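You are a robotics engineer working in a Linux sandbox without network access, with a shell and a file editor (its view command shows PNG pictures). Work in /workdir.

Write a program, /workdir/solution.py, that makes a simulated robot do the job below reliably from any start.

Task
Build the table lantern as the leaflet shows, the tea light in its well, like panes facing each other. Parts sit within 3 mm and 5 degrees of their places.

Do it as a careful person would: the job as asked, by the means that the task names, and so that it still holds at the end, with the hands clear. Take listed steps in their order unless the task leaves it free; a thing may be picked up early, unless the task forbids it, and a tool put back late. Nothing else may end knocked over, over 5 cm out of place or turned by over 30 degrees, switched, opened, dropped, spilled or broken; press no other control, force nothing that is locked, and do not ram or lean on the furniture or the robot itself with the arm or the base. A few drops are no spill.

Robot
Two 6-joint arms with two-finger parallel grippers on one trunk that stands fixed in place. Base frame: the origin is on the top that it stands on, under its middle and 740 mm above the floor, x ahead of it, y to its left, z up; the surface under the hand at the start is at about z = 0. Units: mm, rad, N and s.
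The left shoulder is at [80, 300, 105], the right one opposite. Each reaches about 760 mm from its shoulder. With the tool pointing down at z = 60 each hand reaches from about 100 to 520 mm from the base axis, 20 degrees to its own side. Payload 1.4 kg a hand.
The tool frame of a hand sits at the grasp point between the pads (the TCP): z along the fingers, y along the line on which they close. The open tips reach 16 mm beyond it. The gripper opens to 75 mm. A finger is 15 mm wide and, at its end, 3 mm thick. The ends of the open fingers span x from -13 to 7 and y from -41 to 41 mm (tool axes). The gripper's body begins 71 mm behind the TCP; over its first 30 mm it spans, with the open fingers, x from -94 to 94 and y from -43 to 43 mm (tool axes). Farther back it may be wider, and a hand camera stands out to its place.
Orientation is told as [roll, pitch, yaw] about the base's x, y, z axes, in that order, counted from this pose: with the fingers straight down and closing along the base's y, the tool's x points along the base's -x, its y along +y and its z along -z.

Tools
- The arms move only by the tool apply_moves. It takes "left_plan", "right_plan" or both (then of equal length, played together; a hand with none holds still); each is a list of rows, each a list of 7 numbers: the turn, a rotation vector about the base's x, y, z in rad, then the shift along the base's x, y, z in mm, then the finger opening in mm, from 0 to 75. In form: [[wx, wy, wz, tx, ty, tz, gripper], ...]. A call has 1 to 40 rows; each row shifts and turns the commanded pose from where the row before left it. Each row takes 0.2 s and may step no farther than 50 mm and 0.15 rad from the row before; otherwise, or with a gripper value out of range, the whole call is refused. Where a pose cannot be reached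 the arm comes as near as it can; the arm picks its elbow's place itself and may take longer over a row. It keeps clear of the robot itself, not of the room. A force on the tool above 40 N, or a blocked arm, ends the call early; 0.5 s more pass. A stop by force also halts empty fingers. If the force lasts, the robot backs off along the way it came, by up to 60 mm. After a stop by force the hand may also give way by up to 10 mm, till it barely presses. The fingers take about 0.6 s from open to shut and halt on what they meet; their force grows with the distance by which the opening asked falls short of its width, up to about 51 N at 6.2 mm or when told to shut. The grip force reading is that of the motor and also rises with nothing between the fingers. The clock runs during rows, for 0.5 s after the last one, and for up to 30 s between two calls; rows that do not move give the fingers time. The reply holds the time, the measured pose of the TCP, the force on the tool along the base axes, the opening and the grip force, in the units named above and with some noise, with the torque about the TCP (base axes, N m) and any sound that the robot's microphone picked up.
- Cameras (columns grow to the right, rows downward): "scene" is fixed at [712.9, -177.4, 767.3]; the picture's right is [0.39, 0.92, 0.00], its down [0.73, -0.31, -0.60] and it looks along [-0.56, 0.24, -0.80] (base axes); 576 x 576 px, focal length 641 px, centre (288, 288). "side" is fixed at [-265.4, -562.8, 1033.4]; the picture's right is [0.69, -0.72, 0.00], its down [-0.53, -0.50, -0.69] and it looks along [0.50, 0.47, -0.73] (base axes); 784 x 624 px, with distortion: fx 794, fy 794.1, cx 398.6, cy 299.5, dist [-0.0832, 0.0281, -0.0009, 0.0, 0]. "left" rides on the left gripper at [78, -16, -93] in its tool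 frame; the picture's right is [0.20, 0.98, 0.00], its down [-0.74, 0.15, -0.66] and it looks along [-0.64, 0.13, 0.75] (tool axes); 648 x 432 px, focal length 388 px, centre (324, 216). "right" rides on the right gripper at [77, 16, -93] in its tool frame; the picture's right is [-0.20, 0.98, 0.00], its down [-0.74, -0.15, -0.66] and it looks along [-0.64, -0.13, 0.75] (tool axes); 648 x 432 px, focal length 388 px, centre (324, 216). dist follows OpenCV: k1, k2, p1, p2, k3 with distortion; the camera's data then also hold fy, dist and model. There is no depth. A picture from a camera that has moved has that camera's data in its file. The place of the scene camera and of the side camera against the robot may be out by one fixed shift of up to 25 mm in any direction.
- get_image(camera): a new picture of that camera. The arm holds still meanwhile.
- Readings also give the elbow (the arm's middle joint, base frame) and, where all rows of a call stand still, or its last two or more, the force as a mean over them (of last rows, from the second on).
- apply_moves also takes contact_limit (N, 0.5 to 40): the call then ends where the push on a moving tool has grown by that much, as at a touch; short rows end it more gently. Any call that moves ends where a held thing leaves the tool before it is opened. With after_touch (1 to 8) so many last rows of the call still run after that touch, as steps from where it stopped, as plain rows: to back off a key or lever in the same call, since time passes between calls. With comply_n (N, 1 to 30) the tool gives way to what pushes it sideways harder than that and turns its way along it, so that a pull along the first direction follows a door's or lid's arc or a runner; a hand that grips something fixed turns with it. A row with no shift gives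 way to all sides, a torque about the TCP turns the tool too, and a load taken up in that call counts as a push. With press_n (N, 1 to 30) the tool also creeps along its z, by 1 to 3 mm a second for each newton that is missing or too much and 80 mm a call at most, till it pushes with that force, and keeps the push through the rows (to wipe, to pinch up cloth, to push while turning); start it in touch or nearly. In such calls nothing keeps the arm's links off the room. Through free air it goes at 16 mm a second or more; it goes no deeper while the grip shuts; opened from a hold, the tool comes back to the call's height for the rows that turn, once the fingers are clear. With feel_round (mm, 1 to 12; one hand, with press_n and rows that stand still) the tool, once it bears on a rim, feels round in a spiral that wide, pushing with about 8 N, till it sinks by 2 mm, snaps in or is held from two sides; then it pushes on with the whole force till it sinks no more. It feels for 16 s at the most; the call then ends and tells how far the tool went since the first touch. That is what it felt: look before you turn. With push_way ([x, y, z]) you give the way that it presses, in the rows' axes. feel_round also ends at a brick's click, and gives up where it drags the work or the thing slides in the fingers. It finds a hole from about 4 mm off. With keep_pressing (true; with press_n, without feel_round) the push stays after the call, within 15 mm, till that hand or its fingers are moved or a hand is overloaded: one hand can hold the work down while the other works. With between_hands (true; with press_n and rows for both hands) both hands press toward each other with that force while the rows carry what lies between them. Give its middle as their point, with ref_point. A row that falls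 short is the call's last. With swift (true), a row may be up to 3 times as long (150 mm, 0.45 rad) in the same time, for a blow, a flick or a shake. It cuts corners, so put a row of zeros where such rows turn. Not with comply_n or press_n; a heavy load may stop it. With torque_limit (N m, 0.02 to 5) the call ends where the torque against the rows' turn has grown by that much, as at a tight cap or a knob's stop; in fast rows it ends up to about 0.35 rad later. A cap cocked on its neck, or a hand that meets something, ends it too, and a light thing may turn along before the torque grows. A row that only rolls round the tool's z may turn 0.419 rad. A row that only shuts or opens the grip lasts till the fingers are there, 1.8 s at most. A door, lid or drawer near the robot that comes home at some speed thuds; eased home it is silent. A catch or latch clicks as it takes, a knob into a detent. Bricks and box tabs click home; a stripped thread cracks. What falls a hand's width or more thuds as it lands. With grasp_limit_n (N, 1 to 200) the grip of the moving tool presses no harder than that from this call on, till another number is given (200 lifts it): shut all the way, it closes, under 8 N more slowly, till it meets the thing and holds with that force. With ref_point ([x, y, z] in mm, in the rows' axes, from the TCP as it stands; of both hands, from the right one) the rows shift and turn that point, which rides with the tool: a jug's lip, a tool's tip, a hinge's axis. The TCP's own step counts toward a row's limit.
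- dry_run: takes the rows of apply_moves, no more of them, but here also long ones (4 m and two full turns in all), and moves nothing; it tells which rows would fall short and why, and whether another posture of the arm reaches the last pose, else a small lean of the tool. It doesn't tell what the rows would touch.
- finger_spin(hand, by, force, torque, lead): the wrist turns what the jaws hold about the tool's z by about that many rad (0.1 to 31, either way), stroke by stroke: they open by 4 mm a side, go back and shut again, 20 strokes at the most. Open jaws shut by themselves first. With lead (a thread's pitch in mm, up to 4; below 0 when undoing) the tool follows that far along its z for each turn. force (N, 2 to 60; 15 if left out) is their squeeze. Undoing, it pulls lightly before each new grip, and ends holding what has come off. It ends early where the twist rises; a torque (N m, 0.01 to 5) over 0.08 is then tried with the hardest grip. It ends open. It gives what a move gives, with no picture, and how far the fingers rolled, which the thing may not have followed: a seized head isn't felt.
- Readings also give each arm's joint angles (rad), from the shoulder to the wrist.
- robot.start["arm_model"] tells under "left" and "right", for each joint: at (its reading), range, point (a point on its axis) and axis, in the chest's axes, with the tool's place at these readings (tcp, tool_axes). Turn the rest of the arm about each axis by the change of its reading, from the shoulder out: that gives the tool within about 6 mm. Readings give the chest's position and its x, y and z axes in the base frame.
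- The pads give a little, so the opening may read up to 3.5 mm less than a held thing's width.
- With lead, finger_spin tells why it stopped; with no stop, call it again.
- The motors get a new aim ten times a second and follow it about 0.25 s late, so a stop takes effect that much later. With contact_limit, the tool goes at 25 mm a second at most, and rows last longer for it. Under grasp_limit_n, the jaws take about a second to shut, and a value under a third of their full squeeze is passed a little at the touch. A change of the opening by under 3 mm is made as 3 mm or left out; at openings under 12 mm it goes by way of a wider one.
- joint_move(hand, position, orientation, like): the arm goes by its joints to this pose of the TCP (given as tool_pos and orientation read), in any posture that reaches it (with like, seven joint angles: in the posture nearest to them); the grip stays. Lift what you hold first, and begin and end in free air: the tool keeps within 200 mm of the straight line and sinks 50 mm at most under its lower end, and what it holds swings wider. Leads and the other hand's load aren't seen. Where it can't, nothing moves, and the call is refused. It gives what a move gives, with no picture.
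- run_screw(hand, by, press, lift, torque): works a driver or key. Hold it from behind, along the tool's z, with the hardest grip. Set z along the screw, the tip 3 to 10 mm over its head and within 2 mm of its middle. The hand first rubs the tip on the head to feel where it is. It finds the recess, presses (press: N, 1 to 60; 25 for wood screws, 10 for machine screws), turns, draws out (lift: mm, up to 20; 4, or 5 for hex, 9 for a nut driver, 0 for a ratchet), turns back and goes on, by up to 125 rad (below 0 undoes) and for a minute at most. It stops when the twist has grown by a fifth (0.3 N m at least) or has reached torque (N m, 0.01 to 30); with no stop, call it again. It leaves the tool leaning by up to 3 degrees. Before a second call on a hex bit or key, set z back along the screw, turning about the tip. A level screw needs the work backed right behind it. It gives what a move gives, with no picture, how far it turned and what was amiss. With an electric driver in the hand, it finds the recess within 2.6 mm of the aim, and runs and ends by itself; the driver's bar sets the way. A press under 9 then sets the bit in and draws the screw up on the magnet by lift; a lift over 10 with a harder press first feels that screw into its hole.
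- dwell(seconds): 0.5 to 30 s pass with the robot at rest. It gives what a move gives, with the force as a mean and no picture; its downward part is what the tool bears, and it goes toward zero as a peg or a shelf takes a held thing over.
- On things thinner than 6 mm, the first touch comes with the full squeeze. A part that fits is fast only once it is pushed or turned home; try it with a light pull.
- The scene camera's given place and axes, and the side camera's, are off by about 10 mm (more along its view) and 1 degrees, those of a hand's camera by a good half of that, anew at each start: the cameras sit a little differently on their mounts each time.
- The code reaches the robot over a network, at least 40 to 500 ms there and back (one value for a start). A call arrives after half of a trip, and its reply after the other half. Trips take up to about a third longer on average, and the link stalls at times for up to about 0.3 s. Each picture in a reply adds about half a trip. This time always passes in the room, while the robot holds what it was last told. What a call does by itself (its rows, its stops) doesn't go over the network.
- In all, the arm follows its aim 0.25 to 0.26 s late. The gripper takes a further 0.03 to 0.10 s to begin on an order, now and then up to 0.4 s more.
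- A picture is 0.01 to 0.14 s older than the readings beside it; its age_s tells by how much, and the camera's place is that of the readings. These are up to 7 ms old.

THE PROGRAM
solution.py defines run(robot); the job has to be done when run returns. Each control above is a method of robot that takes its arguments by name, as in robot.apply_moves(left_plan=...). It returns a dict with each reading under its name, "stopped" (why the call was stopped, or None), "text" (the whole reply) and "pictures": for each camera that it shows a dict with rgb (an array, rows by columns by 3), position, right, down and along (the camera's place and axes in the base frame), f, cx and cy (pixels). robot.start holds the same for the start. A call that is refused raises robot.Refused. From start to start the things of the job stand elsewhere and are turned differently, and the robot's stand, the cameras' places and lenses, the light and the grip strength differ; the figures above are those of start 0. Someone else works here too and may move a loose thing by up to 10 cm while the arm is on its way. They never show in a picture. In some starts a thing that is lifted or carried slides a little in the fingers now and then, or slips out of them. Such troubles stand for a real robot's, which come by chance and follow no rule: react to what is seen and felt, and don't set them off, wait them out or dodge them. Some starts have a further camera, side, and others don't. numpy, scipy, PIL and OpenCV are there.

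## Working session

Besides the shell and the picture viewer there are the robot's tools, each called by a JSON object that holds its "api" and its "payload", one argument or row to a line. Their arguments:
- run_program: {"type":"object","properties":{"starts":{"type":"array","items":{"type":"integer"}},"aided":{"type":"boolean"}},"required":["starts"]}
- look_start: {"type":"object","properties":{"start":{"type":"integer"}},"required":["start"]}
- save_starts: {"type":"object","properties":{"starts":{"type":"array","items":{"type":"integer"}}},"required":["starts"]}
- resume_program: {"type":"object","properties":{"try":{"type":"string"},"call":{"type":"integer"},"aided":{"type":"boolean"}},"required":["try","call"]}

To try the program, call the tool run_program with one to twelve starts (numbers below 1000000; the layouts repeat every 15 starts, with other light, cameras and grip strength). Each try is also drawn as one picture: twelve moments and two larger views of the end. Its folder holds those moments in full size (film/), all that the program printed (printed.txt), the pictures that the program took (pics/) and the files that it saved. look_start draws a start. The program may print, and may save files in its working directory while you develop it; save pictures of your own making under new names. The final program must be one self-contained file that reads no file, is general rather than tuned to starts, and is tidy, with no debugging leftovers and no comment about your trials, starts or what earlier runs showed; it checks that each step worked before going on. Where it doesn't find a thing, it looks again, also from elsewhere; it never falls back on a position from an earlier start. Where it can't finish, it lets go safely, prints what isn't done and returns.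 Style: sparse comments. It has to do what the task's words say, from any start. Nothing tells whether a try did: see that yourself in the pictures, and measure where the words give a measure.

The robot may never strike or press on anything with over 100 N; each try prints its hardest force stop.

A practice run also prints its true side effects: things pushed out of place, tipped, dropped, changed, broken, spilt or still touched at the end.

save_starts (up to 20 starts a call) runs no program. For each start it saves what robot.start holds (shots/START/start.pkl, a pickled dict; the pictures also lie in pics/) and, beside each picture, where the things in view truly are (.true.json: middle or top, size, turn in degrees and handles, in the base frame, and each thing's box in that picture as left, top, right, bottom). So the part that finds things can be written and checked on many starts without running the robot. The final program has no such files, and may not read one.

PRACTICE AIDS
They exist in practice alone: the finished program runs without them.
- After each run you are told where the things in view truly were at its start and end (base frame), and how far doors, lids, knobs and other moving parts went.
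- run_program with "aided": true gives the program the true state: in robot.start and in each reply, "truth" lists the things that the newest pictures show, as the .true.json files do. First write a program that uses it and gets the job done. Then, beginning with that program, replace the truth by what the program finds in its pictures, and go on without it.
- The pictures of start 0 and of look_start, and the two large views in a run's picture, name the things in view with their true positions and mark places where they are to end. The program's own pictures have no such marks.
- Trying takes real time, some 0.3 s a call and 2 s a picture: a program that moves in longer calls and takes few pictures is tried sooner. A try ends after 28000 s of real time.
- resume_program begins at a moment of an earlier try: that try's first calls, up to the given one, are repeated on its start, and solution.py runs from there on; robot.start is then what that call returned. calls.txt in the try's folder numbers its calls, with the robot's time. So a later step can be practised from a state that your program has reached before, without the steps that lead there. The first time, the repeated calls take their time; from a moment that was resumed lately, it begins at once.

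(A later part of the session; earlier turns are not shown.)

```bash
cd /workdir/dev; cat src/j_build.py src/k_build.py src/l_run.py
```

```text
# ---------------------------------------------------------------- planning holds

BACK = place(z=-48)
HAND_OVER = 0.8
SLIDES = (0, 5, 10, 16, 24, 34, 48)


class Planner(World):
    def merits(self, arm, part, T, grasps, height, lows=(0,)):
        """For each lowest height, turn and grasp: how well the arm holds the part from there up, above pose T."""
        tools = T @ part.kind.turns[:, None] @ grasps
        merit = np.full((len(lows), *tools.shape[:2]), -np.inf)
        space = self.space(arm, part.kind.opening, but=part, alone=True)
        space.hand = np.vstack([space.hand, arm.gripper(part.kind.width)])
        for k, low in enumerate(lows):
            stages = [place(z=z) @ tools for z in (low, (low + height) / 2, height)]
            Q = arm.solve(np.array(stages + [stages[0] @ BACK]))
            room = np.minimum(arm.chain.room(Q).min(0), 0.3)
            ease = -0.06 / np.maximum(room, 1e-3) - low / 15
            for index in zip(*np.nonzero((room > 0.01) & (merit.max(0) < ease - 0.25))):
                clear = space.clearance(Q[:, *index], fingers=9).min()
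                if clear > 4:
                    merit[k, *index] = ease[index] - 4 / (min(clear, 20) - 3)
        return merit

    def seat_merits(self, arm, part, seat, grasps):
        """Where a post is in the fingers' way, a pane may slide down the last of its grooves by itself."""
        lows = SLIDES if seat.mouth > SLIDES[-1] else (0,)
        return self.merits(arm, part, seat.pose(), grasps, seat.mouth + HOVER, lows)

    def choose(self, part, seat):
        """The arm and the grasp to take a part with. What lies by an arm's own plate is better left to the other."""
        kind, plans = part.kind, []
        for arm in self.arms:
            merit = self.merits(arm, part, part.pose(), kind.grasps, max(LIFT, part.seat.way_out(part)))[0] - kind.costs
            merit -= ramp(-apart(part.balls(), arm.plate), 25, 40)
            for grip in (grip for user, grip in part.tried if user is arm):
                alike = norm(((kind.turns[:, None] @ kind.grasps - grip) @ [60, 0, -60, 1]), axis=-1) < 40
                merit -= 0.05 + 0.2 * alike
            usable = np.isfinite(merit.max(0))
            if usable.any():
                holds = kind.turns[merit.argmax(0)] @ kind.grasps
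                plans.append((*self.plan(arm, part, holds[usable], merit.max(0)[usable], seat)[:2], arm))
        merit, grip, arm = max(plans, key=lambda plan: plan[0], default=(-np.inf, None, None))
        if merit == -np.inf:
            raise Failed(f"no hold takes the {kind.name} to its seat")
        part.tried.append((arm, grip))
        return arm, grip

    def plan(self, arm, part, holds, merits, seat):
        """The best way to the seat from one of the holds: its merit, the hold, and the hand-over if it takes one."""
        kind, taker = part.kind, self.other(arm)
        direct = merits + self.seat_merits(arm, part, seat, holds).max((0, 1))
        if direct.max() < merits.max() - HAND_OVER - 0.5:
            onward = self.seat_merits(taker, part, seat, kind.grasps).max((0, 1)) - kind.costs - HAND_OVER
            grips = [(onward[g], turn @ kind.grasps[g]) for g in np.argsort(-onward)[:70] for turn in kind.turns]
            giving = carry(holds, arm.gripper(kind.opening))
            pairs = []
            for merit, grip in grips:
                taking = carry(grip, taker.gripper(kind.opening))
                for h in np.flatnonzero(merits + merit > direct.max()):
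                    if (gap := apart(giving[h], taking)) > 8:
                        pairs.append((merits[h] + merit - 6 / min(gap, 25), holds[h], grip))
            for merit, hold, grip in sorted(pairs, key=lambda pair: -pair[0])[:60:3]:
                if merit > direct.max() and (q := self.meeting(arm, part, hold, grip)) is not None:
                    return merit, hold, (q, grip)
        return direct.max(), holds[direct.argmax()], None

    def meeting(self, giver, part, hold, grip):
        """Joint angles at which to offer a part to the other hand, or None."""
        kind, taker, count = part.kind, self.other(giver), 6000
        axes = tool_axes(*RNG.uniform([-2.5, 0, -1.5], [2.5, 1.5, 1.5], (count, 3)).T)
        tools = pose(axes, RNG.uniform([170, -100, 150], [400, 100, 320], (count, 3)))
        Q = [arm.solve(np.array([T, T @ BACK])) for arm, T in ((giver, tools), (taker, tools @ inv(hold) @ grip))]
        room = np.minimum(giver.chain.room(Q[0]), taker.chain.room(Q[1])).min(0)
        spaces = [self.space(arm, kind.opening, but=part, alone=True) for arm in (giver, taker)]
        spaces[0].hand = np.vstack([spaces[0].hand, carry(inv(hold), kind.shape.balls)])
        for k in np.argsort(-room)[:min(60, (room > 0.12).sum())]:
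            links = [self.balls(space.arm, q[:, k], space.hand[:2]) for space, q in zip(spaces, Q)]
            read = [carry(arm.chain.tool(q[0, k]), arm.gripper(kind.opening)) for arm, q in zip((giver, taker), Q)]
            clear = min(space.clearance(q[:, k]).min() for space, q in zip(spaces, Q))
            if apart(*links) > 5 and apart(*read) > -5 and clear > MARGIN + 5:
                return Q[0][0, k]
        return None


# ---------------------------------------------------------------- building

IN_FINGERS = spread((0.5, 6, 0.5), (4, 0.3, 5))
PADS_KNOW = np.linalg.inv(spread((0.5, 90, 0.5), (100, 0.3, 100)))
IN_SEAT = spread((2.5, 2.5, 1.5), (3, 3, 4))
IN_SOCKET = spread((0.08, 0.08, 1.2), (0.2, 0.2, 0.2))
TRIES = 14
STEPS = [(LIGHT, WELL_DEPTH, [place(z=BASE_TOP - WELL_DEPTH)]),
         (POST, TENON, [place(*corner * PITCH, BASE_TOP - TENON) for corner in CORNERS]),
         (STAR, POST_LENGTH - TENON, [place(0, y, BASE_TOP) for y in (-PITCH, PITCH)]),
         (HEART, POST_LENGTH - TENON, [place(x, 0, BASE_TOP, np.pi / 2) for x in (-PITCH, PITCH)]),
         (FRAME, TENON, [place(z=SHOULDER)]),
         (ROOF, PLUG, [place(z=SHOULDER + FRAME_HEIGHT - PLUG)])]


class Builder(Planner):
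    def __init__(self, robot):
        super().__init__(robot)
        self.jobs = {}

    def due(self):
        return next((part for part in self.jobs if not part.done), None)

    def holder(self, part):
        return next((arm for arm in self.arms if part.parent is arm.hand), None)

    def make_way(self, arm, Q):
        """Parks the other arm if it is where this one is going."""
        other = self.other(arm)
        if apart(self.balls(arm, Q, self.hand(arm)), self.balls(other, other.q, self.hand(other))) < 2 * MARGIN:
            self.park(other)

    def reach(self, arm, target, eyes, watch):
        """Takes the hand to a pose that goes with a part, with a halt on the way to see that nothing has moved."""
        for short in (130, 0):
            goal = target()
            self.space(arm).travel(arm.solve(goal), short)
            for eye in eyes:
                if eye is arm or eye.lens.shows(apply(inv(eye.camera.pose()), self.base.middle()), -60):
                    self.look(eye, watch)
            if any(part.missing() for part in watch if part) or distance(goal, target()) > 12:
                raise Failed("something isn't where it was")

    def take(self, arm, part, grip):
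        """Shuts the fingers on a part."""
        kind = part.kind
        arm.fingers(kind.opening)
        self.reach(arm, lambda: part.pose() @ grip @ BACK, [arm], [part])
        goal = part.pose() @ grip
        arm.glide(goal @ place(z=-16))
        self.look(arm, [part])
        if part.missing() or norm(between(goal, part.pose() @ grip)[3:]) > 8:
            arm.glide(arm.hand.pose() @ BACK)
            raise Failed(f"the {kind.name} isn't where it was")
        for _ in range(5):
            arm.glide(part.pose() @ grip, 4)
            if (np.abs(between(part.pose() @ grip, arm.hand.pose())[3:]) < (1.2, 0.6, 1)).all():
                break
        if distance(part.pose() @ grip, arm.hand.pose()) < 5:
            arm.relax()
            arm.fingers(0.0, grasp_limit_n=kind.force)
        if not kind.fills(arm.gap):
            arm.fingers(arm.opening or min(max(kind.opening, arm.gap + 12), OPEN))
            arm.glide(arm.hand.pose() @ BACK)
            self.look(arm, [part])
            raise Failed(f"the fingers missed the {kind.name}")
        part.root().offset.loosen(part.root().unrest * 0.1 ** 2)
        part.move_to(arm.hand)
        part.unrest = in_axes(IN_FINGERS, part.offset.value) + (kind is ROOF) * spread(3 * UP, 0)
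        part.offset.loosen(in_axes(spread((3, 1.5, 3), (1, 2, 1)), part.offset.value))
        # The pads square and centre the part between them.
        held, H = part.seen_from(arm.hand)
        self.belief.fuse(adjoint(held) @ H, PADS_KNOW, -PADS_KNOW @ between(place(), held @ grip))

    def check_hold(self, arm, part):
        if not part.kind.fills(arm.gap):
            raise Failed(f"the {part.kind.name} has left the fingers")
        part.offset.loosen(part.unrest * 0.05 ** 2)
        self.look(arm, [part])
        if part.lost:
            raise Failed(f"the {part.kind.name} has shifted in the fingers")

    def lift(self, arm, part, seat):
        """Draws a part straight out of a seat that it is in, as far as the arm reaches."""
        for _ in range(3):
            way, up = seat.way_out(part), seat.ground()[:3, 2]
            while way > 8 and arm.chain.room(arm.solve(place(*up * way) @ arm.hand.pose())) < -0.005:
                way -= 3
            if way > 8 and seat.offset_of(part)[0] < 40:
                arm.glide(place(*up * way) @ arm.hand.pose(), 5)
                self.check_hold(arm, part)

    def hand_over(self, giver, part, q, grip):
        taker = self.other(giver)
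        self.make_way(giver, q)
        self.space(giver).travel(q)
        self.check_hold(giver, part)
        self.take(taker, part, grip)
        giver.fingers(part.kind.opening)
        giver.glide(giver.hand.pose() @ BACK)
        self.check_hold(taker, part)
        return taker

    def square_posts(self, touched=False):
        """A post gives way while it is touched, and stands square on its shoulders again afterwards."""
        for post in self.parts:
            if post.kind is POST and post.done:
                post.offset.reset(post.seat.offset, IN_SOCKET + touched * spread((0.6, 0.6, 1), 0))

    def insert(self, arm, part, seat, low):
        """Lines the part up over its seat and lowers it to a height; where it catches, lifts it and tries anew."""
        eye, mouth = self.other(arm), seat.mouth

        def steer(height, aside):
            arm.glide(seat.pose(height, aside) @ inv(part.offset.value), 4)
            return seat.offset_of(part)

        def watch():
            self.square_posts(seat.offset_of(part)[1] < mouth and part.kind in (STAR, HEART, FRAME))
            self.look(eye, [seat.body, part])
            self.check_hold(arm, part)
            if seat.body and seat.body.lost or seat.offset_of(part)[0] > 20:
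                raise Failed(f"the {part.kind.name} isn't over its seat")
            if seat.body is self.base and self.due() is not part and seat.offset_of(part)[1] > mouth:
                raise Failed(f"the {self.due().kind.name} is out of its place")
            return seat.offset_of(part)

        start = mouth + 3.5
        for attempt in range(8):
            aside = RNG.normal(0, 0.15 * attempt, 2)
            for k in range(8):
                miss, height = steer(start, aside)
                if k in (0, 2):
                    miss, height = watch()
                if k and miss < 0.9 + norm(aside) and abs(height - start) < 2:
                    break
            stalls = 0
            while stalls < 2 and height > (low + 1.5 if low else -0.5):
                step = 5 if height > mouth - 22 else np.clip((height - low) / 2, 5, 18)
                before, height = height, steer(max(height - step, low or -2.0), aside * (height > mouth - 14))[1]
                stalls = stalls + 1 if before - height < 0.7 else 0
            seat.jolt(0.1)
            arm.unsettle(0.3)
            height = watch()[1]
            if height < low + (max(2.5, 0.3 * mouth) if attempt else 1.8):
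                return
            start = min(height + 8 + 2 * attempt, mouth + 3.5)
        raise Failed(f"the {part.kind.name} doesn't go in")

    def release(self, arm, part, seat):
        arm.relax()
        arm.fingers(part.kind.opening)
        self.leave(part, seat)
        arm.glide(arm.hand.pose() @ BACK)
        self.square_posts()

    def leave(self, part, seat):
        """The part is out of the fingers, and sinks into this seat."""
        part.move_to(seat.body)
        part.seat, part.unrest = seat, IN_SEAT
        part.offset.loosen(IN_SEAT * 0.2 ** 2 + spread(0, UP * seat.offset_of(part)[1]))
        part.offset.value[2, 3] = seat.offset[2, 3]
        seat.jolt(0.05)

    def deliver(self, arm, part, seat):
        kind = part.kind
        meeting = self.plan(arm, part, inv(part.offset.value)[None], np.zeros(1), seat)[2]
        if meeting:
            arm = self.hand_over(arm, part, *meeting)
        eye, grip = self.other(arm), inv(part.offset.value)
        merit = self.seat_merits(arm, part, seat, grip)
        if merit.max() == -np.inf:
            raise BadHold(f"the {kind.name} can't be seated as it is held")
        slide, turn, _ = np.unravel_index(merit.argmax(), merit.shape)
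        seat = Seat(seat.body, seat.offset @ kind.turns[turn], seat.mouth)
        stages = [seat.pose(height) for height in (0, seat.mouth, seat.mouth + HOVER)]
        Q = arm.solve(stages @ grip)
        self.make_way(arm, Q)
        self.reach(arm, lambda: seat.pose(seat.mouth + HOVER) @ inv(part.offset.value), [eye, arm], [seat.body, part])
        foot = apply(stages[1], lattice(kind.shape.points.max(0) * [1, 1, 0] + [0, 0, 6], 25) + UP * 7)
        blockers = self.blockers(part, arm, Q[1])
        eye.fingers(OPEN)
        self.view(eye, foot, 200, 30, (stages[1] - arm.camera.pose())[:3, 3], blockers,
                  [self.balls(arm, Q, self.hand(arm)) + [0, 0, 0, 10]])
        for camera in (eye, arm):
            self.look(camera, [seat.body, part])
        self.insert(arm, part, seat, SLIDES[slide])
        self.release(arm, part, seat)
        for camera in (arm, eye):
            self.look(camera, [part])

    def put_back(self):
        for part in self.parts:
            if arm := self.holder(part):
                self.deliver(arm, part, part.seat)

    def lay_down(self, arm, part):
        """Lowers a part on to a free spot of the table, as flat as the arm can hold it, and lets go."""
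        count, height = 4000, 2 * MARGIN
        axes = tool_axes(*RNG.uniform([-1.5, -0.3, -1.6], [1.5, 1.3, 1.6], (count, 3)).T)
        tools = pose(axes, RNG.uniform([100, -450, 0], [450, 450, 0], (count, 3)))
        tools[:, 2, 3] = height - (carry(tools, self.hand(arm)) @ [0, 0, 1, -1]).min(1)
        middles = tools @ np.r_[apply(part.offset.value, part.kind.shape.middle), 1]
        space, tools = self.space(arm), tools[np.argsort(middles[:, 2])]
        lowered = place(z=-height) @ tools
        for T in tools[arm.chain.room(arm.solve(np.array([lowered, lowered @ BACK]))).min(0) > 0.1]:
            if space.clearance(arm.solve(T[None]))[0] > MARGIN + 5:
                space.travel(arm.solve(T))
                for _ in range(2):
                    arm.glide(place(z=-height - 2) @ T, 4)
                return self.release(arm, part, Seat(None, part.pose(), 0))
        raise Failed(f"no free spot for the {part.kind.name}")

    def seated(self, part):
        """Whether the part sits in its place in the lantern; in doubt, it is looked at from elsewhere."""
        for arm in self.arms:
            if part.seat.body is not self.base or not part.missing() and part.seat.holds(part):
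                break
            part.offset.loosen(IN_SEAT * 0.3 ** 2)
            self.scan(arm, part.middle(), [part])
        return part.seat.body is self.base and not part.missing() and part.seat.holds(part)

    def fill(self, part, seat, regrip):
        """Takes a part from wherever it is to its seat; regrip: not with the hold that it has now."""
        self.find([part, self.base])
        regrip &= part.held()
        if not part.held():
            if self.seated(part):
                return
            self.put_back()
            arm, grip = self.choose(part, seat)
            tool = part.pose() @ grip
            self.make_way(arm, arm.solve(np.array([tool, place(z=part.seat.way_out(part) + 60) @ tool])))
            self.take(arm, part, grip)
        for through in (part.seat, seat):
            self.lift(self.holder(part), part, through)
        self.find([part])
        try:
            if regrip or not part.kind.is_firm(inv(part.offset.value)):
                raise BadHold(f"the {part.kind.name} needs a better hold")
            self.deliver(self.holder(part), part, seat)
        except BadHold:
            self.put_back()
            raise
        if not self.seated(part):
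            raise Failed(f"the {part.kind.name} isn't seated")

    def recover(self):
        """A part that has left the fingers is looked for below where it was."""
        for (part, goal), arm in itertools.product(self.jobs.items(), self.arms):
            if part.parent is not arm.hand:
                continue
            with contextlib.suppress(Failed):
                arm.relax()
            if not part.kind.fills(arm.gap):
                below = min(part.seat, goal, key=lambda seat: norm((seat.pose() - part.pose())[:2, 3]))
                if norm((below.pose() - part.pose())[:2, 3]) > 15:
                    below = Seat(None, place(*part.middle()[:2]), 0)
                self.leave(part, below)
                part.lost = True
                with contextlib.suppress(Failed):
                    arm.fingers(part.kind.opening)
                    arm.glide(arm.hand.pose() @ BACK)

    def pair_up(self):
        """Each part with its seat, in the leaflet's order: near parts first, into the far seats."""
        for kind, mouth, offsets in STEPS:
            parts = [part for part in self.parts if part.kind is kind]
            foot = min((arm.chain.foot for arm in self.arms), key=lambda foot: norm(foot - parts[0].middle()))
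            seats = [Seat(self.base, offset, mouth) for offset in offsets]
            yield from zip(sorted(parts, key=lambda part: norm(part.middle() - foot)),
                           sorted(seats, key=lambda seat: -norm(seat.pose()[:3, 3] - foot)))

    def build(self):
        self.survey()
        self.jobs, failures = dict(self.pair_up()), []
        while part := self.due():
            try:
                self.fill(part, self.jobs[part], failures.count(part) % 4 == 3)
                part.done = True
                self.square_posts()
            except Failed as trouble:
                print(f"Setback: {trouble}.")
                self.recover()
                failures.append(part)
                if failures.count(part) == TRIES:
                    raise
                # A part that keeps failing may not lie as it seemed to.
                part.lost |= failures.count(part) % 2 == 0 and not part.held()

    def finish(self):
        """Puts down what is still held, takes both hands away and tells what isn't done."""
        with contextlib.suppress(Failed):
            self.put_back()
        for part in self.parts * 3:
            if arm := self.holder(part):
                with contextlib.suppress(Failed):
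                    self.lay_down(arm, part)
        for arm in self.arms * 2:
            with contextlib.suppress(Failed):
                self.park(arm)
        left = [part.kind.name for part in self.jobs if not part.done] if self.jobs else ["all parts"]
        print("Not in place: " + ", ".join(left) if left else "The lantern is built.")


def run(robot):
    builder = Builder(robot)
    try:
        builder.build()
    except Failed as trouble:
        print(f"Giving up: {trouble}.")
    builder.finish()
```

View /workdir/runs/052_start128/film.png

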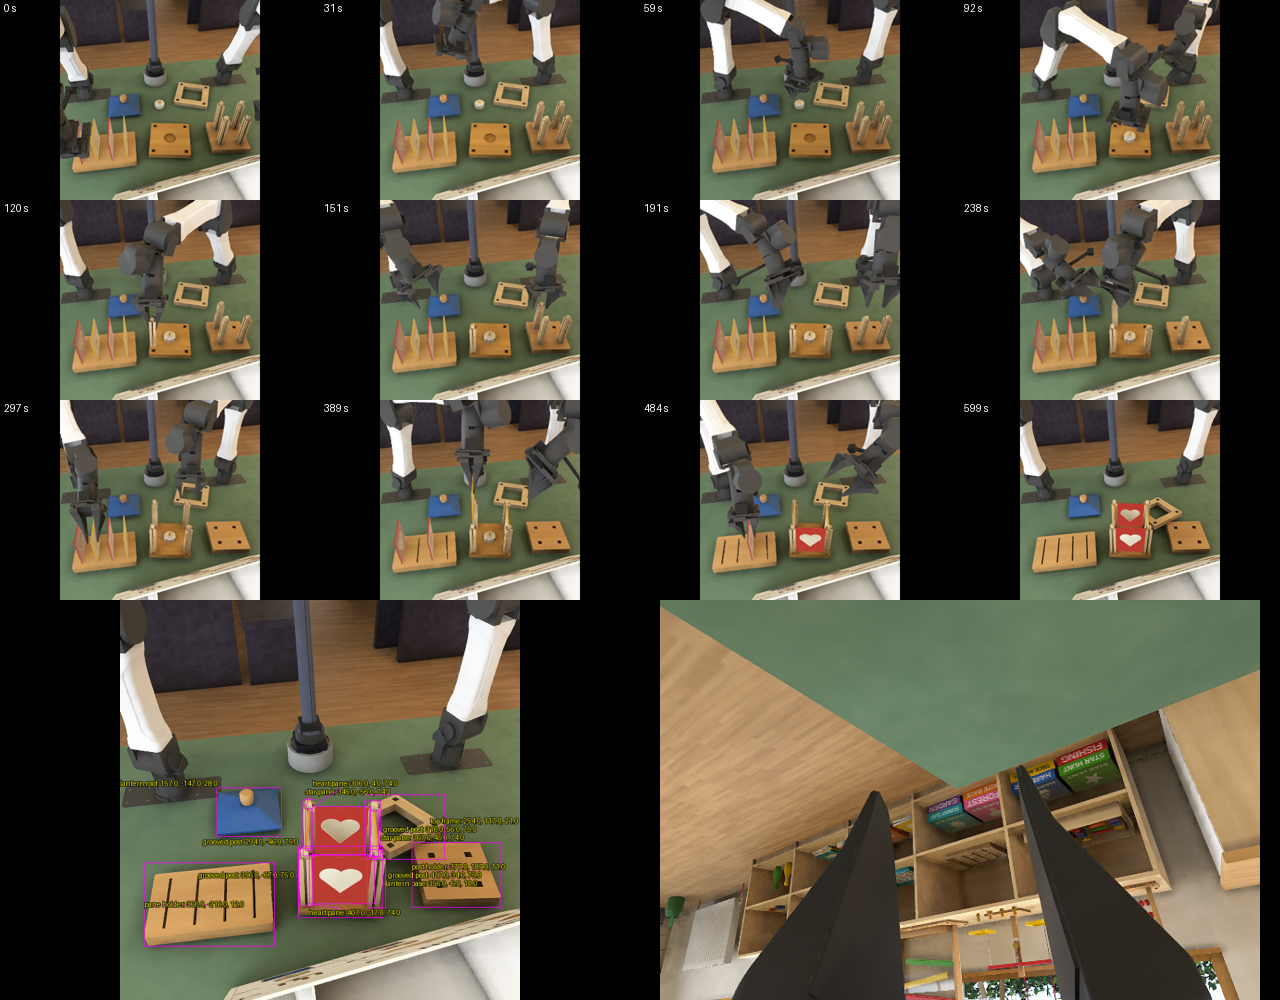

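```bash
cd /workdir/dev; cat src/h_view.py src/i_world.py
```

```text
# ---------------------------------------------------------------- seeing

ON_TABLE = spread((0.05, 0.05, 5), (7, 7, 0.05))
SWINGS = (-70, -55, -40, -26, -13, 13, 26, 40, 55, 70)
FALLEN = spread(6, 6)
HIGHEST_REST = 30.0


class Links:
    """An arm's links, as something that hides things."""

    def __init__(self, balls):
        self.balls = balls

    def hides(self, eye, P, grow):
        rays, centres = P - eye, self.balls[:, :3] - eye
        along, length = rays @ centres.T, (rays * rays).sum(1)[:, None]
        t = np.clip(along / length, 0, 1)
        return ((centres * centres).sum(1) - 2 * t * along + t * t * length < (self.balls[:, 3] + grow) ** 2).any(1)


def unhidden(eye, P, blockers):
    keep = np.arange(len(P))
    for shape, T, grow in blockers:
        keep = keep[~shape.hides(apply(inv(T), eye), apply(inv(T), P[keep]), grow)]
    return keep


class View:
    """One picture from a hand camera, and what it tells about the parts."""

    def __init__(self, world, arm):
        self.world, self.belief, self.arm, self.picture = world, world.belief, arm, arm.picture()

    def blockers(self, but=None):
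        own = hand_shape(round(self.arm.gap)), self.arm.hand.pose(), 1.0
        return [own] + self.world.blockers(but, self.world.other(self.arm))

    def colours(self, P, but=None):
        """Which of the points are in sight, and their colours."""
        camera = self.arm.camera.pose()
        C = apply(inv(camera), P)
        seen = np.flatnonzero(self.picture.shows(C))
        seen = seen[unhidden(camera[:3, 3], P[seen], self.blockers(but))]
        columns, rows = self.picture.project(C[seen]).round().astype(int).T
        return seen, self.picture.rgb[rows, columns]

    def match(self, part, extra=0.0, slide=0.0, swing=0.0):
        """Matches a part where it should be, or where it is after a slide and a swing in the fingers."""
        back, H = inv(self.arm.camera.pose()), part.seen_from(self.arm.camera)[1]
        pad = part.parent.pose() @ place(*PAD) if swing else place()
        T = back @ place(z=-slide) @ pad @ nudge([0, swing * DEG, 0, 0, 0, 0]) @ inv(pad) @ part.pose()
        blockers = [(shape, back @ U, grow) for shape, U, grow in self.blockers(part)]
        cov = H @ self.belief.cov @ H.T + spread(0.1, 0.2) + extra
        matches = [Match(self.picture, kind.shape, T, cov, blockers) for kind in part.votes or [part.kind]]
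        best = max(matches, key=Match.score)
        best.rivals = dict(zip(part.votes, matches))
        return best

    def fuse(self, body, match):
        T, H = body.seen_from(self.arm.camera)
        share = np.linalg.inv(np.eye(6) + match.info @ spread(0.06, 0.12))
        self.belief.fuse(H, share @ match.info, share @ (match.drive - match.info @ between(match.T, T)))

    def find_fingers(self):
        """The open fingers show how the camera sits on the hand."""
        T, H = self.arm.hand.seen_from(self.arm.camera)
        match = Match(self.picture, finger_outline(self.arm.gap), T, H @ self.belief.cov @ H.T, tries=600)
        if match.share > 0.6:
            self.fuse(self.arm.hand, match)
        return match.share > 0.6

    def track(self, part, wary):
        match = self.match(part)
        if match.size < 6:
            return
        if wary or match.share < 0.6:
            slides = (-12, 0, 9, 18, 27) if part.held() else (0,)
            guesses = [self.match(part, part.unrest, slide) for slide in slides]
            if part.held() and match.share < 0.45 and max(guess.share for guess in guesses) < 0.6:
                swung = (self.match(part, part.unrest, slide, swing) for slide in (0, 14) for swing in SWINGS)
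                guesses += [guess for guess in swung if guess.support > 25]
            wide = max(guesses, key=Match.score)
            margin = 0.03 * match.support if part.held() else 0.15 * match.support + 0.3 * wide.surprise()
            if wide.share > 0.6 and wide.support > 12 and wide.score() > match.score() + 1.5 + margin:
                jump = between(part.seen_from(self.arm.camera)[0], wide.T)
                part.offset.loosen(part.unrest + np.outer(jump, jump))
                match = wide
                part.unsure |= distance(place(), nudge(jump)) > 4
        if match.share > 0.55 and (match.support > 12 or not part.lost):
            self.fuse(part, match)
            part.lost, part.misses = False, 0
            part.unsure &= part.parent is self.arm.hand
            for kind, rival in match.rivals.items():
                part.votes[kind] += rival.support
        elif match.size > 15 and match.share < 0.3:
            part.misses += 1
            if not part.done or part.misses > 2:
                part.lost, part.done = True, False

    def masks(self, part):
        """Where the part's colour shows but not on a known part, and where the table or other known parts show."""
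        picture, stuff = self.picture, part.kind.shape.stuff
        alike, unlike = np.zeros((2, *picture.rgb.shape[:2]), np.float32)
        for other in self.world.parts:
            for *_, points in () if other.missing() else other.kind.shape.solids:
                C = apply(inv(self.arm.camera.pose()) @ other.pose(), points)
                if C[:, 2].min() > 15:
                    outline = cv2.convexHull(picture.project(C).round().astype(np.int32))
                    cv2.fillConvexPoly(alike if other.kind.shape.stuff == stuff else unlike, outline, 1)
        inside = (likeness(picture.rgb, stuff) * (1 - alike)).astype(np.float32)
        return inside, np.maximum(likeness(picture.rgb, "table"), 0.7 * unlike * (1 - inside)).astype(np.float32)

    def guesses(self, part, masks, fallen):
        """Poses at which the part's outline runs around its colour: flat on the table, or fallen in any way."""
        kind, picture, camera = part.kind, self.picture, self.arm.camera.pose()
        pixels = np.argwhere((masks[0] > 0.6) & (cv2.blur(masks[1], (61, 61)) > 0.1))[:, ::-1]
        spots = picture.spots(camera, pixels, 25)
        spots = spots[(np.abs(spots - [330, 0]) < [400, 560]).all(1)]
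        if len(spots) < 150:
            return []

        def merit(ways, width):
            C = carry(inv(camera) @ kind.lying(ways), kind.shape.corners)
            return picture.contrast(C, *blurred, width)

        count, free = 4000, np.array([1, fallen, fallen, 1, 1, fallen])
        ways = RNG.uniform(-1, 1, (count, 6)) * [np.pi, np.pi, np.pi, 40, 40, HIGHEST_REST] * free
        ways[:, 1] += RNG.choice(kind.rests, count)
        ways[:, 3:] = np.c_[ways[:, 3:5] + RNG.choice(spots, count), np.abs(ways[:, 5])]
        for width, count in ((9, 200), (5, 100), (2.5, 60)):
            blurred = [cv2.GaussianBlur(mask, (0, 0), width) for mask in masks]
            merits = merit(ways, width)
            ways, merits = (values[np.argsort(-merits)[:count]] for values in (ways, merits))
            for _ in range(50 if fallen else 15):
                size = width * RNG.uniform(0.2, 1.5, (count, 1))
                tried = ways + RNG.normal(0, [0.02, 0.03, 0.02, 1, 1, 1], ways.shape) * free * size
                tried[:, 5] = np.clip(tried[:, 5], 0, HIGHEST_REST)
                gains = merit(tried, width) - merits
                ways[gains > 0], merits = tried[gains > 0], merits + np.maximum(gains, 0)
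        poses = []
        for T in kind.lying(ways[np.argsort(-merits)])[:(merits > max(0.15, 0.6 * merits.max())).sum()]:
            axis = np.outer([0, 2], kind.shape.middle)
            if all(np.abs(apply(T, axis) - apply(U, axis)).max() > 14 for U in poses):
                poses.append(T)
        return poses[:10 if fallen else 5]

    def plausible(self, part):
        """Whether the part sinks into nothing, and the table shows just where the part leaves it open."""
        shape, back, lowest = part.kind.shape, inv(part.pose()), part.points()[:, 2].min()
        P = apply(part.pose(), shape.middle + lattice(0.42 * np.ptp(shape.points, axis=0), 10))
        P[:, 2] = lowest
        seen, colours = self.colours(P, part)
        hidden = shape.hides(apply(back, self.arm.camera.pose()[:3, 3]), apply(back, P[seen]))
        others = [other for other in self.world.parts if other.root() is not part and not other.missing()]
        table = likeness(colours, "table") > 0.5
        in_sight = len(seen) > len(P) * (0.05 if any(other.parent is part for other in self.world.parts) else 0.3)
        return (in_sight and lowest > -10 and (hidden & table).mean() < 0.05 and (hidden | table).mean() > 0.8
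                and all(apart(part.balls(), other.balls()) > -14 for other in others))

    def search(self, part):
        """Looks for a lost part, with whatever stands in it, all over the table."""
        before, masks = (part.parent, part.offset.value), self.masks(part)
        members = [other for other in self.world.parts if other.parent is part]
        best = 0.0, None, None, None
        for fallen in (False, True)[:1 + bool(part.tried)]:
            for T in self.guesses(part, masks, fallen):
                if members:
                    T = max(T @ part.kind.turns, key=lambda U: U[:3, 0] @ before[1][:3, 0])
                part.parent, part.offset.value, part.lost = None, T, False
                match = self.match(part, part.about_middle(FALLEN if fallen else 4 * ON_TABLE))
                part.offset.value = self.arm.camera.pose() @ match.T
                matches = [self.match(each) for each in [part] + members]
                share = sum(m.support for m in matches) / (sum(m.size for m in matches) + 1) - 0.05 * fallen
                whole = self.picture.shows(apply(match.T, part.kind.shape.points)).mean() > 0.6
                score = sum(m.support - (0.55 + 0.05 * fallen) * m.size for m in matches)
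                if whole and min(share, matches[0].share) > 0.62 and score > best[0] and self.plausible(part):
                    best = score, part.offset.value if fallen else T, matches[0], fallen
                part.parent, part.offset.value, part.lost = *before, True
        _, T, match, fallen = best
        if match:
            part.parent, part.offset.value, part.lost = None, T, False
            part.unrest = part.about_middle(FALLEN if fallen else ON_TABLE)
            part.offset.reset(T, part.about_middle(spread((0.1, 0.1, 20), (60, 60, 0.1)) + 9 * FALLEN * fallen))
            self.fuse(part, match)
            part.seat = Seat(None, part.pose(), 0)


# ---------------------------------------------------------------- the work table

TALLEST = 150.0
PATCHES = [(400, 210), (330, 40), (200, -20), (170, -160), (470, 80), (430, 370), (260, -320), (90, -100)]


class World:
    """The arms and the parts, as far as they are known."""

    def __init__(self, robot):
        self.belief = belief = Belief()
        self.arms = [Arm(robot, belief, side) for side in HANDS]
        self.parts = [Part(belief, kind) for kind in (FRAME, ROOF, BASE, POST_HOLDER, PANE_HOLDER, LIGHT)]
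        self.frame, self.roof, self.base, post_holder, pane_holder, self.light = self.parts
        posts = [Part(belief, POST, Seat(post_holder, place(*corner * 32, 11), TENON),
                      spread((0.4, 0.4, 1.5), (0.5, 0.5, 0.2))) for corner in CORNERS]
        self.panes = [Part(belief, STAR, Seat(pane_holder, place(0, y, 10), 14),
                           spread((2.5, 0.3, 0.7), (1, 0.6, 0.2))) for y in (-67.5, -22.5, 22.5, 67.5)]
        for pane in self.panes:
            pane.votes = {STAR: 0.0, HEART: 0.0}
        self.parts += posts + self.panes
        self.far_side = 470.0
        self.floor = TALLEST

    def other(self, arm):
        return self.arms[arm is self.arms[0]]

    def blockers(self, but, arm, q=None):
        """What may hide a part: the other parts and an arm."""
        links, T = arm.posture(arm.q if q is None else q)
        parts = [(part.kind.shape, part.pose(), 0.8) for part in self.parts if part is not but and not part.root().lost]
        return [(Links(links), place(), 0), (hand_shape(round(arm.gap), tuple(arm.mount[:3, 3])), T, 2.0), *parts]

    def hand(self, arm, gap=None):
        """The balls of a gripper and its load, or of the empty gripper at the given gap."""
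        loads = [carry(part.offset.value, part.kind.shape.balls) for part in self.parts if part.parent is arm.hand]
        return np.vstack([arm.gripper(arm.gap)] + loads) if gap is None else arm.gripper(gap)

    def balls(self, arm, q, hand):
        links, T = arm.posture(q)
        balls = np.concatenate([links, carry(T, hand)], -2).reshape(-1, 4)
        # The robot keeps its arms apart by their readings, which are off.
        return balls + np.outer(ramp(balls[:, 3], LOAD_BALL, 38), [0, 0, 0, 18])

    def space(self, arm, gap=None, but=None, alone=False, also=()):
        boxes = [(part.pose() @ place(*middle), half) for part in self.parts for middle, half in part.kind.shape.boxes
                 if part is not but and not part.held()]
        # The leaflet stands behind the kit and slopes away.
        boxes.append((pose(rot([0, 0.4, 0]), [self.far_side, 0, 0]) @ place(200, 0, 150), (200, 340, 160)))
        other = self.other(arm)
        links = self.balls(other, other.q, self.hand(other))[:2 if alone else None]
        balls = np.vstack([MAST, arm.plate, other.plate, links, *also])
        return Space(arm, self.hand(arm, gap), boxes, balls, self.floor)

    def look(self, arm, wary=()):
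        """Updates all parts in sight; the wary ones may well have shifted."""
        view = View(self, arm)
        for part in sorted(self.parts, key=lambda part: (part.root() is not part, part in wary)):
            part.offset.loosen(part.unrest * 0.01 ** 2)
            if part.root() is part or not part.root().lost:
                view.track(part, part in wary)
        for part in self.parts:
            if part.lost and not part.held():
                view.search(part)

    def view(self, arm, points, distance, steep, across=None, blockers=None, also=()):
        """Takes a camera to where it sees the points well, if possible across another line of sight."""
        count, target, mount = 12000, points.mean(0), arm.camera.offset.value
        x, y, _ = target - arm.chain.foot
        heading, lean, roll, far = RNG.uniform([-1.7, -0.6, -2, 0.8], [1.7, 1.2, 2, 2], (count, 4)).T
        R = tool_axes(np.arctan2(y, x) + heading, lean, roll)
        sight = R @ mount[:3, :3] @ [0.02, -0.17, 0.985]
        tools = pose(R, target - sight * far[:, None] * distance - R @ mount[:3, 3])
        Q = arm.solve(tools)
        cost = 2 * np.abs(np.arcsin(-sight[:, 2]) - steep * DEG) + 2 * np.abs(far - 1) + stride(Q - arm.q) / 1500
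        if across is not None:
            cost += 1.5 * (sight[:, :2] @ across[:2] / norm(across[:2]) / norm(sight[:, :2], axis=1)) ** 2
        lowest = carry(tools, np.array([[0, 0, 16, 0], [*mount[:3, 3], 30]])) @ [0, 0, 1, -1]
        order = np.flatnonzero((arm.chain.room(Q) > 0.1) & (lowest.min(1) > max(self.floor, 45) + MARGIN))
        order, space, free = order[np.argsort(cost[order])], self.space(arm, also=also), []
        for batch in np.split(order, np.arange(200, len(order), 200)):
            if len(batch) and len(free) < 50:
                free += list(batch[space.clearance(Q[batch]) > MARGIN + 4])[:50]
        blockers = blockers or self.blockers(None, self.other(arm))
        for k in free:
            camera = tools[k] @ mount
            shown = points[arm.lens.shows(apply(inv(camera), points), 15)]
            fingers = hand_shape(round(arm.gap)), tools[k], 1.0
            cost[k] -= 5 * len(unhidden(camera[:3, 3], shown, blockers + [fingers])) / len(points)
        for k in sorted(free, key=lambda k: cost[k])[:3]:
            with contextlib.suppress(Failed):
                return self.space(arm).travel(Q[k])
        raise Failed(f"the {arm.side} camera can't get a view")

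    def park(self, arm):
        x, y, _ = arm.chain.foot
        self.space(arm).travel(arm.solve(pose(tool_axes(np.sign(y) * 0.4, 0.4), [x + 290, 1.4 * y, 240])))

    def rise(self, arm):
        """Straight up, till the hand is above everything."""
        T = arm.hand.pose()
        x, y, _ = T[:3, 3] - arm.chain.foot
        leans = rot(np.outer([0.28, 0.0, 0.5], [y, -x, 0]) / np.hypot(x, y))
        Q = arm.solve(pose(leans @ T[:3, :3], [*T[:2, 3], TALLEST + 45]))
        if T[2, 3] < TALLEST + 35:
            self.space(arm).travel(Q[np.minimum(arm.chain.room(Q), 0.05).argmax()])

    def scan(self, arm, spot, wary=()):
        with contextlib.suppress(Failed):
            self.park(self.other(arm))
        with contextlib.suppress(Failed):
            self.view(arm, lattice((80, 80, 0), 54) + spot, RNG.uniform(280, 330), RNG.uniform(48, 62))
            arm.fingers(OPEN)
            self.look(arm, wary)

    def survey(self):
        """Finds all parts, and with them the errors of both arms."""
        for arm in self.arms:
            self.rise(arm)
            arm.fingers(OPEN)
            self.park(arm)
        for arm in self.arms:
            if not any(View(self, arm).find_fingers() for _ in range(3)):
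                raise Failed(f"the {arm.side} camera doesn't show its fingers")
            for x, y in PATCHES[:4]:
                self.scan(arm, (x, y * np.sign(arm.chain.foot[1]), 20))
        self.find(self.parts)
        self.sort_panes()
        for unknown in self.belief.unknowns:
            unknown.loosen(unknown.prior * 0.04 ** 2)

    def sort_panes(self):
        """Looks at the panes till it is clear which two are stars and which are hearts."""
        for arm in self.arms[::-1] * 3:
            leads = np.array([pane.votes[STAR] - pane.votes[HEART] for pane in self.panes])
            if (leads > 8).sum() == (leads < -8).sum() == 2:
                break
            self.scan(arm, self.panes[0].root().middle())
        for k, kind in zip(np.argsort(leads), (HEART, HEART, STAR, STAR)):
            self.panes[k].kind, self.panes[k].votes = kind, {}

    def find(self, needed):
        """Looks for missing parts where they last were, then all over the table."""
        for part, arm in itertools.product(self.parts, self.arms * 2):
            if part.parent is arm.hand and (part.lost or part.unsure):
                with contextlib.suppress(Failed):
                    eye, across = self.other(arm), part.middle() - arm.camera.pose()[:3, 3]
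                    self.view(eye, part.points(), 260, RNG.uniform(20, 40), across, self.blockers(part, arm))
                    self.look(eye, [part])
        eyes = [arm for arm in self.arms if all(part.parent is not arm.hand for part in self.parts)]
        last = [part.middle() for part in self.parts if part.lost and part.middle()[2] > 0][:2]
        tour = [(arm, spot) for spot in last for arm in sorted(eyes, key=lambda arm: norm(arm.chain.foot - spot))]
        tour += [(arm, (x, y * np.sign(arm.chain.foot[1]), 20)) for arm in eyes * 2 for x, y in PATCHES]
        for arm, spot in tour:
            if any(part.lost and not part.held() for part in self.parts):
                self.floor = TALLEST
                with contextlib.suppress(Failed):
                    self.rise(arm)
                    self.rise(self.other(arm))
                self.scan(arm, spot)
        self.floor = -50.0
        self.far_side = max(part.points()[:, 0].max() for part in self.parts if part.parent is None) + 15
        for part in needed:
            if part.missing():
                raise Failed(f"can't find the {part.kind.name}")
```

```bash
cd /workdir/dev; cat src/e_belief.py src/g_space.py; cat off.py; cat p6.py; cat lg.sh res.sh
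```

```text
# ---------------------------------------------------------------- the estimate

LIFT = 32.0
HOVER = 20.0


class Unknown:
    """A pose or a vector whose error the filter tracks."""

    def __init__(self, belief, value, cov):
        self.belief, self.value = belief, value
        self.span = slice(len(belief.cov), len(belief.cov) + len(cov))
        belief.cov = block_diag(belief.cov, cov)
        belief.unknowns.append(self)
        self.prior = cov

    def shift(self, step):
        if self.value.ndim == 1:
            self.value = self.value + step
            return
        # A pose's error is counted in its own axes, so the covariance has to turn against them.
        F, cov = adjoint(inv(nudge(step))), self.belief.cov
        cov[self.span] = F @ cov[self.span]
        cov[:, self.span] = cov[:, self.span] @ F.T
        self.value = self.value @ nudge(step)

    def loosen(self, cov):
        self.belief.cov[self.span, self.span] += cov

    def fade(self, keep, cov):
        """Keeps only a share of what was known, and fills up with the given uncertainty."""
        self.belief.cov[self.span] *= keep
        self.belief.cov[:, self.span] *= keep
        self.loosen(cov * (1 - keep ** 2))

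    def reset(self, value, cov):
        self.value, self.prior = value, cov
        self.fade(0, cov)


class Belief:
    def __init__(self):
        self.cov, self.unknowns = np.zeros((0, 0)), []

    def fuse(self, H, info, drive):
        """Takes in a measurement of H times the errors, given in information form."""
        cross = self.cov @ H.T
        gain = cross @ np.linalg.inv(np.eye(len(H)) + info @ H @ cross)
        self.cov -= gain @ info @ cross.T
        self.cov = (self.cov + self.cov.T) / 2
        step = gain @ drive
        for unknown in self.unknowns:
            unknown.shift(step[unknown.span])


class Body:
    """Something that rides on a parent (the table if None) at an uncertain offset."""

    def __init__(self, belief, parent, offset, cov):
        self.belief, self.parent, self.offset = belief, parent, Unknown(belief, offset, cov)

    def pose(self):
        return self.parent.pose() @ self.offset.value if self.parent else self.offset.value

    def slope(self):
        if self.parent:
            H = adjoint(inv(self.offset.value)) @ self.parent.slope()
        else:
            H = np.zeros((6, len(self.belief.cov)))
        H[:, self.offset.span] += np.eye(6)
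        return H

    def seen_from(self, other):
        """The pose in the other's axes, and how it depends on the errors."""
        T = inv(other.pose()) @ self.pose()
        return T, self.slope() - adjoint(inv(T)) @ other.slope()

    def move_to(self, parent):
        self.offset.value, H = self.seen_from(parent) if parent else (self.pose(), self.slope())
        self.parent = parent
        F = np.eye(len(self.belief.cov))
        F[self.offset.span] = H
        self.belief.cov = F @ self.belief.cov @ F.T


class Seat:
    """A place for a part on a body, or on the table if None; mouth: how high above it the part is free."""

    def __init__(self, body, offset, mouth):
        self.body, self.offset, self.mouth = body, offset, mouth

    def ground(self):
        return self.body.pose() if self.body else place()

    def pose(self, height=0.0, aside=(0.0, 0.0)):
        return self.ground() @ place(*aside, height) @ self.offset

    def jolt(self, share):
        if self.body:
            self.body.offset.loosen(self.body.unrest * share ** 2)

    def turned_like(self, part):
        return max(self.pose() @ part.kind.turns, key=lambda T: (T * part.pose())[:3, :3].sum())

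    def offset_of(self, part):
        """How far the foot of a part is beside its way in, and how high above the seat."""
        points, T, U = part.kind.shape.points, part.pose(), self.turned_like(part)
        heights = apply(inv(self.ground()) @ U, points)[:, 2]
        foot = np.zeros((1, 3)) if part.kind is LIGHT else points[heights < heights.min() + 1]
        off = (apply(T, foot) - apply(U, foot)) @ self.ground()[:3, :3]
        return norm(off[:, :2], axis=1).max(), off[:, 2].mean()

    def way_out(self, part):
        return max(self.mouth + HOVER, LIFT) - self.offset_of(part)[1]

    def holds(self, part):
        D, middle = inv(self.turned_like(part)) @ part.pose(), part.kind.shape.middle
        angle = tilt_of(D) if part.kind is LIGHT else norm(rotvec(D[:3, :3]))
        return norm(apply(D, middle) - middle) < 2.5 and angle < 4 * DEG


class Part(Body):
    """seat: its last place; unrest: how far it may have shifted unseen; lost: the last good look didn't show it;
    unsure: it has shifted in the fingers, as only that hand has seen; tried: the arms and grasps used so far;
    votes: while its kind is open, how much speaks for each.
    """

    def __init__(self, belief, kind, seat=Seat(None, place(z=-500), 0), cov=spread(1, 1)):
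        super().__init__(belief, seat.body, seat.offset, cov)
        self.kind, self.seat, self.unrest, self.lost = kind, seat, 2 * cov, seat.body is None
        self.done, self.unsure, self.misses, self.votes, self.tried = False, False, 0, {}, []

    def middle(self):
        return apply(self.pose(), self.kind.shape.middle)

    def about_middle(self, cov):
        """The covariance of its pose for motions about its middle in the table's axes. The light has no yaw."""
        free = np.array([1, 1, self.kind is not LIGHT, 1, 1, 1])
        return in_axes(cov, place(*-self.middle()) @ self.pose()) * np.outer(free, free)

    def points(self):
        return apply(self.pose(), self.kind.shape.points)

    def balls(self):
        return carry(self.pose(), self.kind.shape.balls)

    def root(self):
        return self.parent if isinstance(self.parent, Part) else self

    def held(self):
        return self.root().parent is not None

    def missing(self):
        return self.lost or self.root().lost


# ---------------------------------------------------------------- free space

MARGIN = 20.0
WIDE_MARGIN = 38.0
MAST = np.array([(0, 0, 20, 58)] + [(-10, 0, z, 46) for z in range(70, 700, 50)], float)


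def steps(a, b, length):
    return np.linspace(a, b, int(stride(b - a) / length) + 2)


class Space:
    """What an arm has to keep clear of. hand: the balls of its gripper and load; floor: the hand's least height."""

    def __init__(self, arm, hand, boxes, balls, floor):
        self.arm, self.hand, self.balls = arm, hand, balls
        self.floor = min(floor, (carry(arm.hand.pose(), hand) @ [0, 0, 1, -1]).min() - MARGIN - 5)
        poses = np.array([inv(T) for T, _ in boxes], np.float32)
        self.axes, self.shifts = poses[:, :3, :3].transpose(1, 2, 0), poses[:, :3, 3].T[:, None]
        self.halves = np.array([half for _, half in boxes], np.float32).T[:, None]

    def clearance(self, Q, **allowances):
        return self.clearances(Q, **allowances).min(1)

    def clearances(self, Q, fingers=0.0, load=0.0):
        """Per posture, the distance to loose things and to all else; fingers and load count as so much farther off."""
        links, T = self.arm.posture(Q)
        hand = carry(T, self.hand)
        hand[..., 3] -= fingers * (self.hand[:, 3] < 6) + load * (self.hand[:, 3] == LOAD_BALL)
        moving = np.concatenate([links[:, 3:], hand], 1)
        P = moving[..., :3].reshape(-1, 3).astype(np.float32)
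        to_boxes = np.sqrt((np.maximum(np.abs(P @ self.axes + self.shifts) - self.halves, 0) ** 2).sum(0).min(1))
        to_balls = (cdist(P, self.balls[:, :3]) - self.balls[:, 3]).min(1)
        loose, fixed = (np.reshape([to_boxes, np.minimum(to_balls, P[:, 2])], (2, len(Q), -1)) - moving[..., 3]).min(2)
        bulk, trunk = hand[:, self.hand[:, 3] > 9, None], links[:, None, :7]
        own = norm(bulk[..., :3] - trunk[..., :3], axis=3) - bulk[..., 3] - trunk[..., 3] + 8
        height = (hand[..., 2] - hand[..., 3]).min(1) - self.floor
        return np.c_[loose, np.min([fixed, own.min((1, 2)), height, 300 * self.arm.chain.room(Q)], 0)]

    def route(self, start, goal):
        """Joint angles to pass on a free way, from two random trees; None if there is none."""
        ends = np.array([start, goal])
        tight, margins = self.clearances(ends) - 2, np.array([WIDE_MARGIN, MARGIN])

        def reach(a, b):
            Q = steps(a, b, 12)
            need = np.minimum((tight + 0.2 * stride(Q[:, None] - ends)[..., None]).min(1), margins)
            for first in range(1, len(Q), 12):
                blocked = np.flatnonzero((self.clearances(Q[first:first + 12]) < need[first:first + 12]).any(1))
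                if len(blocked):
                    return Q[first + blocked[0] - 1], False
            return b, True

        def grow(tree, target):
            branch = tree[stride(np.array([branch[-1] for branch in tree]) - target).argmin()]
            end, arrived = reach(branch[-1], target)
            tree.append(branch + [end])
            return arrived

        trees = [[start]], [[goal]]
        for k in range(700):
            if grow(trees[k % 2], trees[1 - k % 2][-1][-1]):
                path = trees[0][-1] + trees[1][-1][-2::-1]
                break
            margins = np.maximum(margins - 0.1, MARGIN)
            above = place(*RNG.normal([0, 0, 70], [30, 30, 40])) @ self.arm.posture(ends[k % 2])[1]
            anywhere = RNG.normal(start + (goal - start) * RNG.random(), 0.25 + k / 1000)
            target = RNG.normal(self.arm.solve(above), 0.1) if RNG.random() < 0.5 else anywhere
            grow(trees[k % 2], np.clip(target, self.arm.chain.low + 0.1, self.arm.chain.high - 0.1))
        else:
            return None
        for _ in range(50 if len(path) > 2 else 0):
            i, j = np.sort(RNG.choice(len(path) - 1, 2, replace=False))
            a, b = (path[k] + (path[k + 1] - path[k]) * RNG.random() for k in (i, j))
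            if reach(a, b)[1]:
                path = path[:i + 1] + [a, b] + path[j + 1:]
        return path

    def travel(self, goal, short=0.0):
        """Goes there, or to so far short of it, on a free way: slowly near things and at both ends."""
        free = self.arm.chain.room(goal) > 0 and self.clearance(goal[None], fingers=9, load=99)[0] > -5
        path = self.route(self.arm.q, goal) if free else None
        if path is None:
            raise Failed(f"no free way for the {self.arm.side} arm")
        Q = np.vstack([steps(a, b, 8) for a, b in zip(path, path[1:])])
        lengths = stride(np.diff(Q, axis=0, prepend=Q[:1]))
        gone = np.cumsum(lengths)
        if gone[-1] < short + 12:
            return
        Q, lengths, gone = (values[gone <= gone[-1] - short] for values in (Q, lengths, gone))
        pace = np.minimum(np.clip(self.clearance(Q), 10, 34), 6 + 3 * np.sqrt(np.minimum(gone, gone[-1] - gone)))
        time = np.cumsum(lengths / pace)
        ticks = np.linspace(0, time[-1], int(time[-1]) + 2)
        aims = np.transpose([np.interp(ticks, time, angles) for angles in Q.T])
        self.arm.send(aims[1:] + np.clip(3 * np.diff(aims, axis=0), -STICK, STICK))
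        self.arm.true_up()


exec(open('/workdir/dev/lib.py').read())
import os,sys,json,glob
os.makedirs('/tmp/off',exist_ok=True);sys.path.insert(0,'/workdir/dev');os.chdir('/tmp/off')
exec(open('/workdir/dev/debug.py').read())
from mont import mont
from common import load
def log(*a): print(*a)
os.makedirs('ov',exist_ok=True)
def rundir(n):
    r,_,s=str(n).partition('.');d=glob.glob('/workdir/runs/%03d_start%s'%(int(r),s or '*'))[0];t='/tmp/dumps/'+os.path.basename(d)
    if not os.path.exists(t):
        for z in('states','dump'):
            if os.path.exists(d+'/%s.zip'%z): zipfile.ZipFile(d+'/%s.zip'%z).extractall(t)
        os.system('cp %s/start.pkl %s/calls.txt %s'%(d,d,t))
    return t
def stash(name,data):
    if name[:2]=='ov': open(name,'wb').write(data)
def picdata(run,call):
    d=rundir(run);calls=[l for l in open(d+'/calls.txt')]
    return pickle.load(open(d+'/st/p%03d.pkl'%call,'rb'))
class Fake:
    Refused=Exception
    def __init__(s,start): s.start=start
    def get_image(s,camera): return {'pictures':s.pics}
def world(run,call):
    d=rundir(run);r=Fake(pickle.load(open(d+'/start.pkl','rb')));w=Builder(r);restore(w,pickle.load(open(d+'/st/%03d.pkl'%call,'rb')))
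    f=d+'/st/p%03d.pkl'%call
    if os.path.exists(f):
        r.pics=pickle.load(open(f,'rb'))
        for k,p in r.pics.items(): p['rgb']=cv2.imdecode(p['rgb'],1); w.eye=w.arms[HANDS.index(k)]
    return w
def zoom(w,v,part,centre,half,lines=(),size=420):
    T=inv(v.arm.camera.pose())@part.pose();pic=v.picture;C=apply(T,centre);c=pic.project(C);k=size/2/(half*pic.f/C[2])
    M=np.array([[k,0,size/2-k*c[0]],[0,k,size/2-k*c[1]]])
    im=cv2.warpAffine(np.clip(255*(pic.rgb[...,::-1]/255)**.8,0,255).astype('uint8'),M,(size,size),flags=cv2.INTER_CUBIC)
    for L,col in zip(lines,[(0,255,0),(255,0,0),(0,0,255),(255,255,0),(255,0,255)]):
        for u in pic.project(apply(T,L))*k+M[:,2]: cv2.circle(im,tuple((u*16).astype(int).tolist()),14,col,-1,cv2.LINE_AA,4)
    return im
def run(robot):
    pickle.dump(robot.start, open('start.pkl', 'wb'))
    play(Builder(Tap(robot)))
#!/bin/bash
# lg.sh run[.start] [from-call] [to-call] [grep -v pattern]
r=${1%.*}; s='*'; [[ $1 == *.* ]] && s=start${1#*.}
f=$(ls -d /workdir/runs/$(printf %03d $r)_$s | head -1)/log.txt
awk -v a=${2:-0} -v b=${3:-99999} '{ if (match($0,/^\[[0-9]+/)) c=substr($0,2,RLENGTH-1)+0; if (c>=a && c<=b) print }' $f | grep -v '^\[.*s\]     ' | grep -v '^    ' | grep -v "head pan" | grep -Ev "${4:-zzzz}" | sed 's/  */ /g; s/\[ /[/g; s/\. / /g; s/\.\]/]/g' | cut -c1-${W:-200} | head -${N:-70}
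#!/bin/bash
# res.sh run.start call : call+1 must be a look
cd /workdir/dev; printf "def run(robot):\n    w = resumed(robot, '$1', $2); w.survey = lambda: 0; play(w)\n" > p7.py; ./build.sh debug.py p7.py
```

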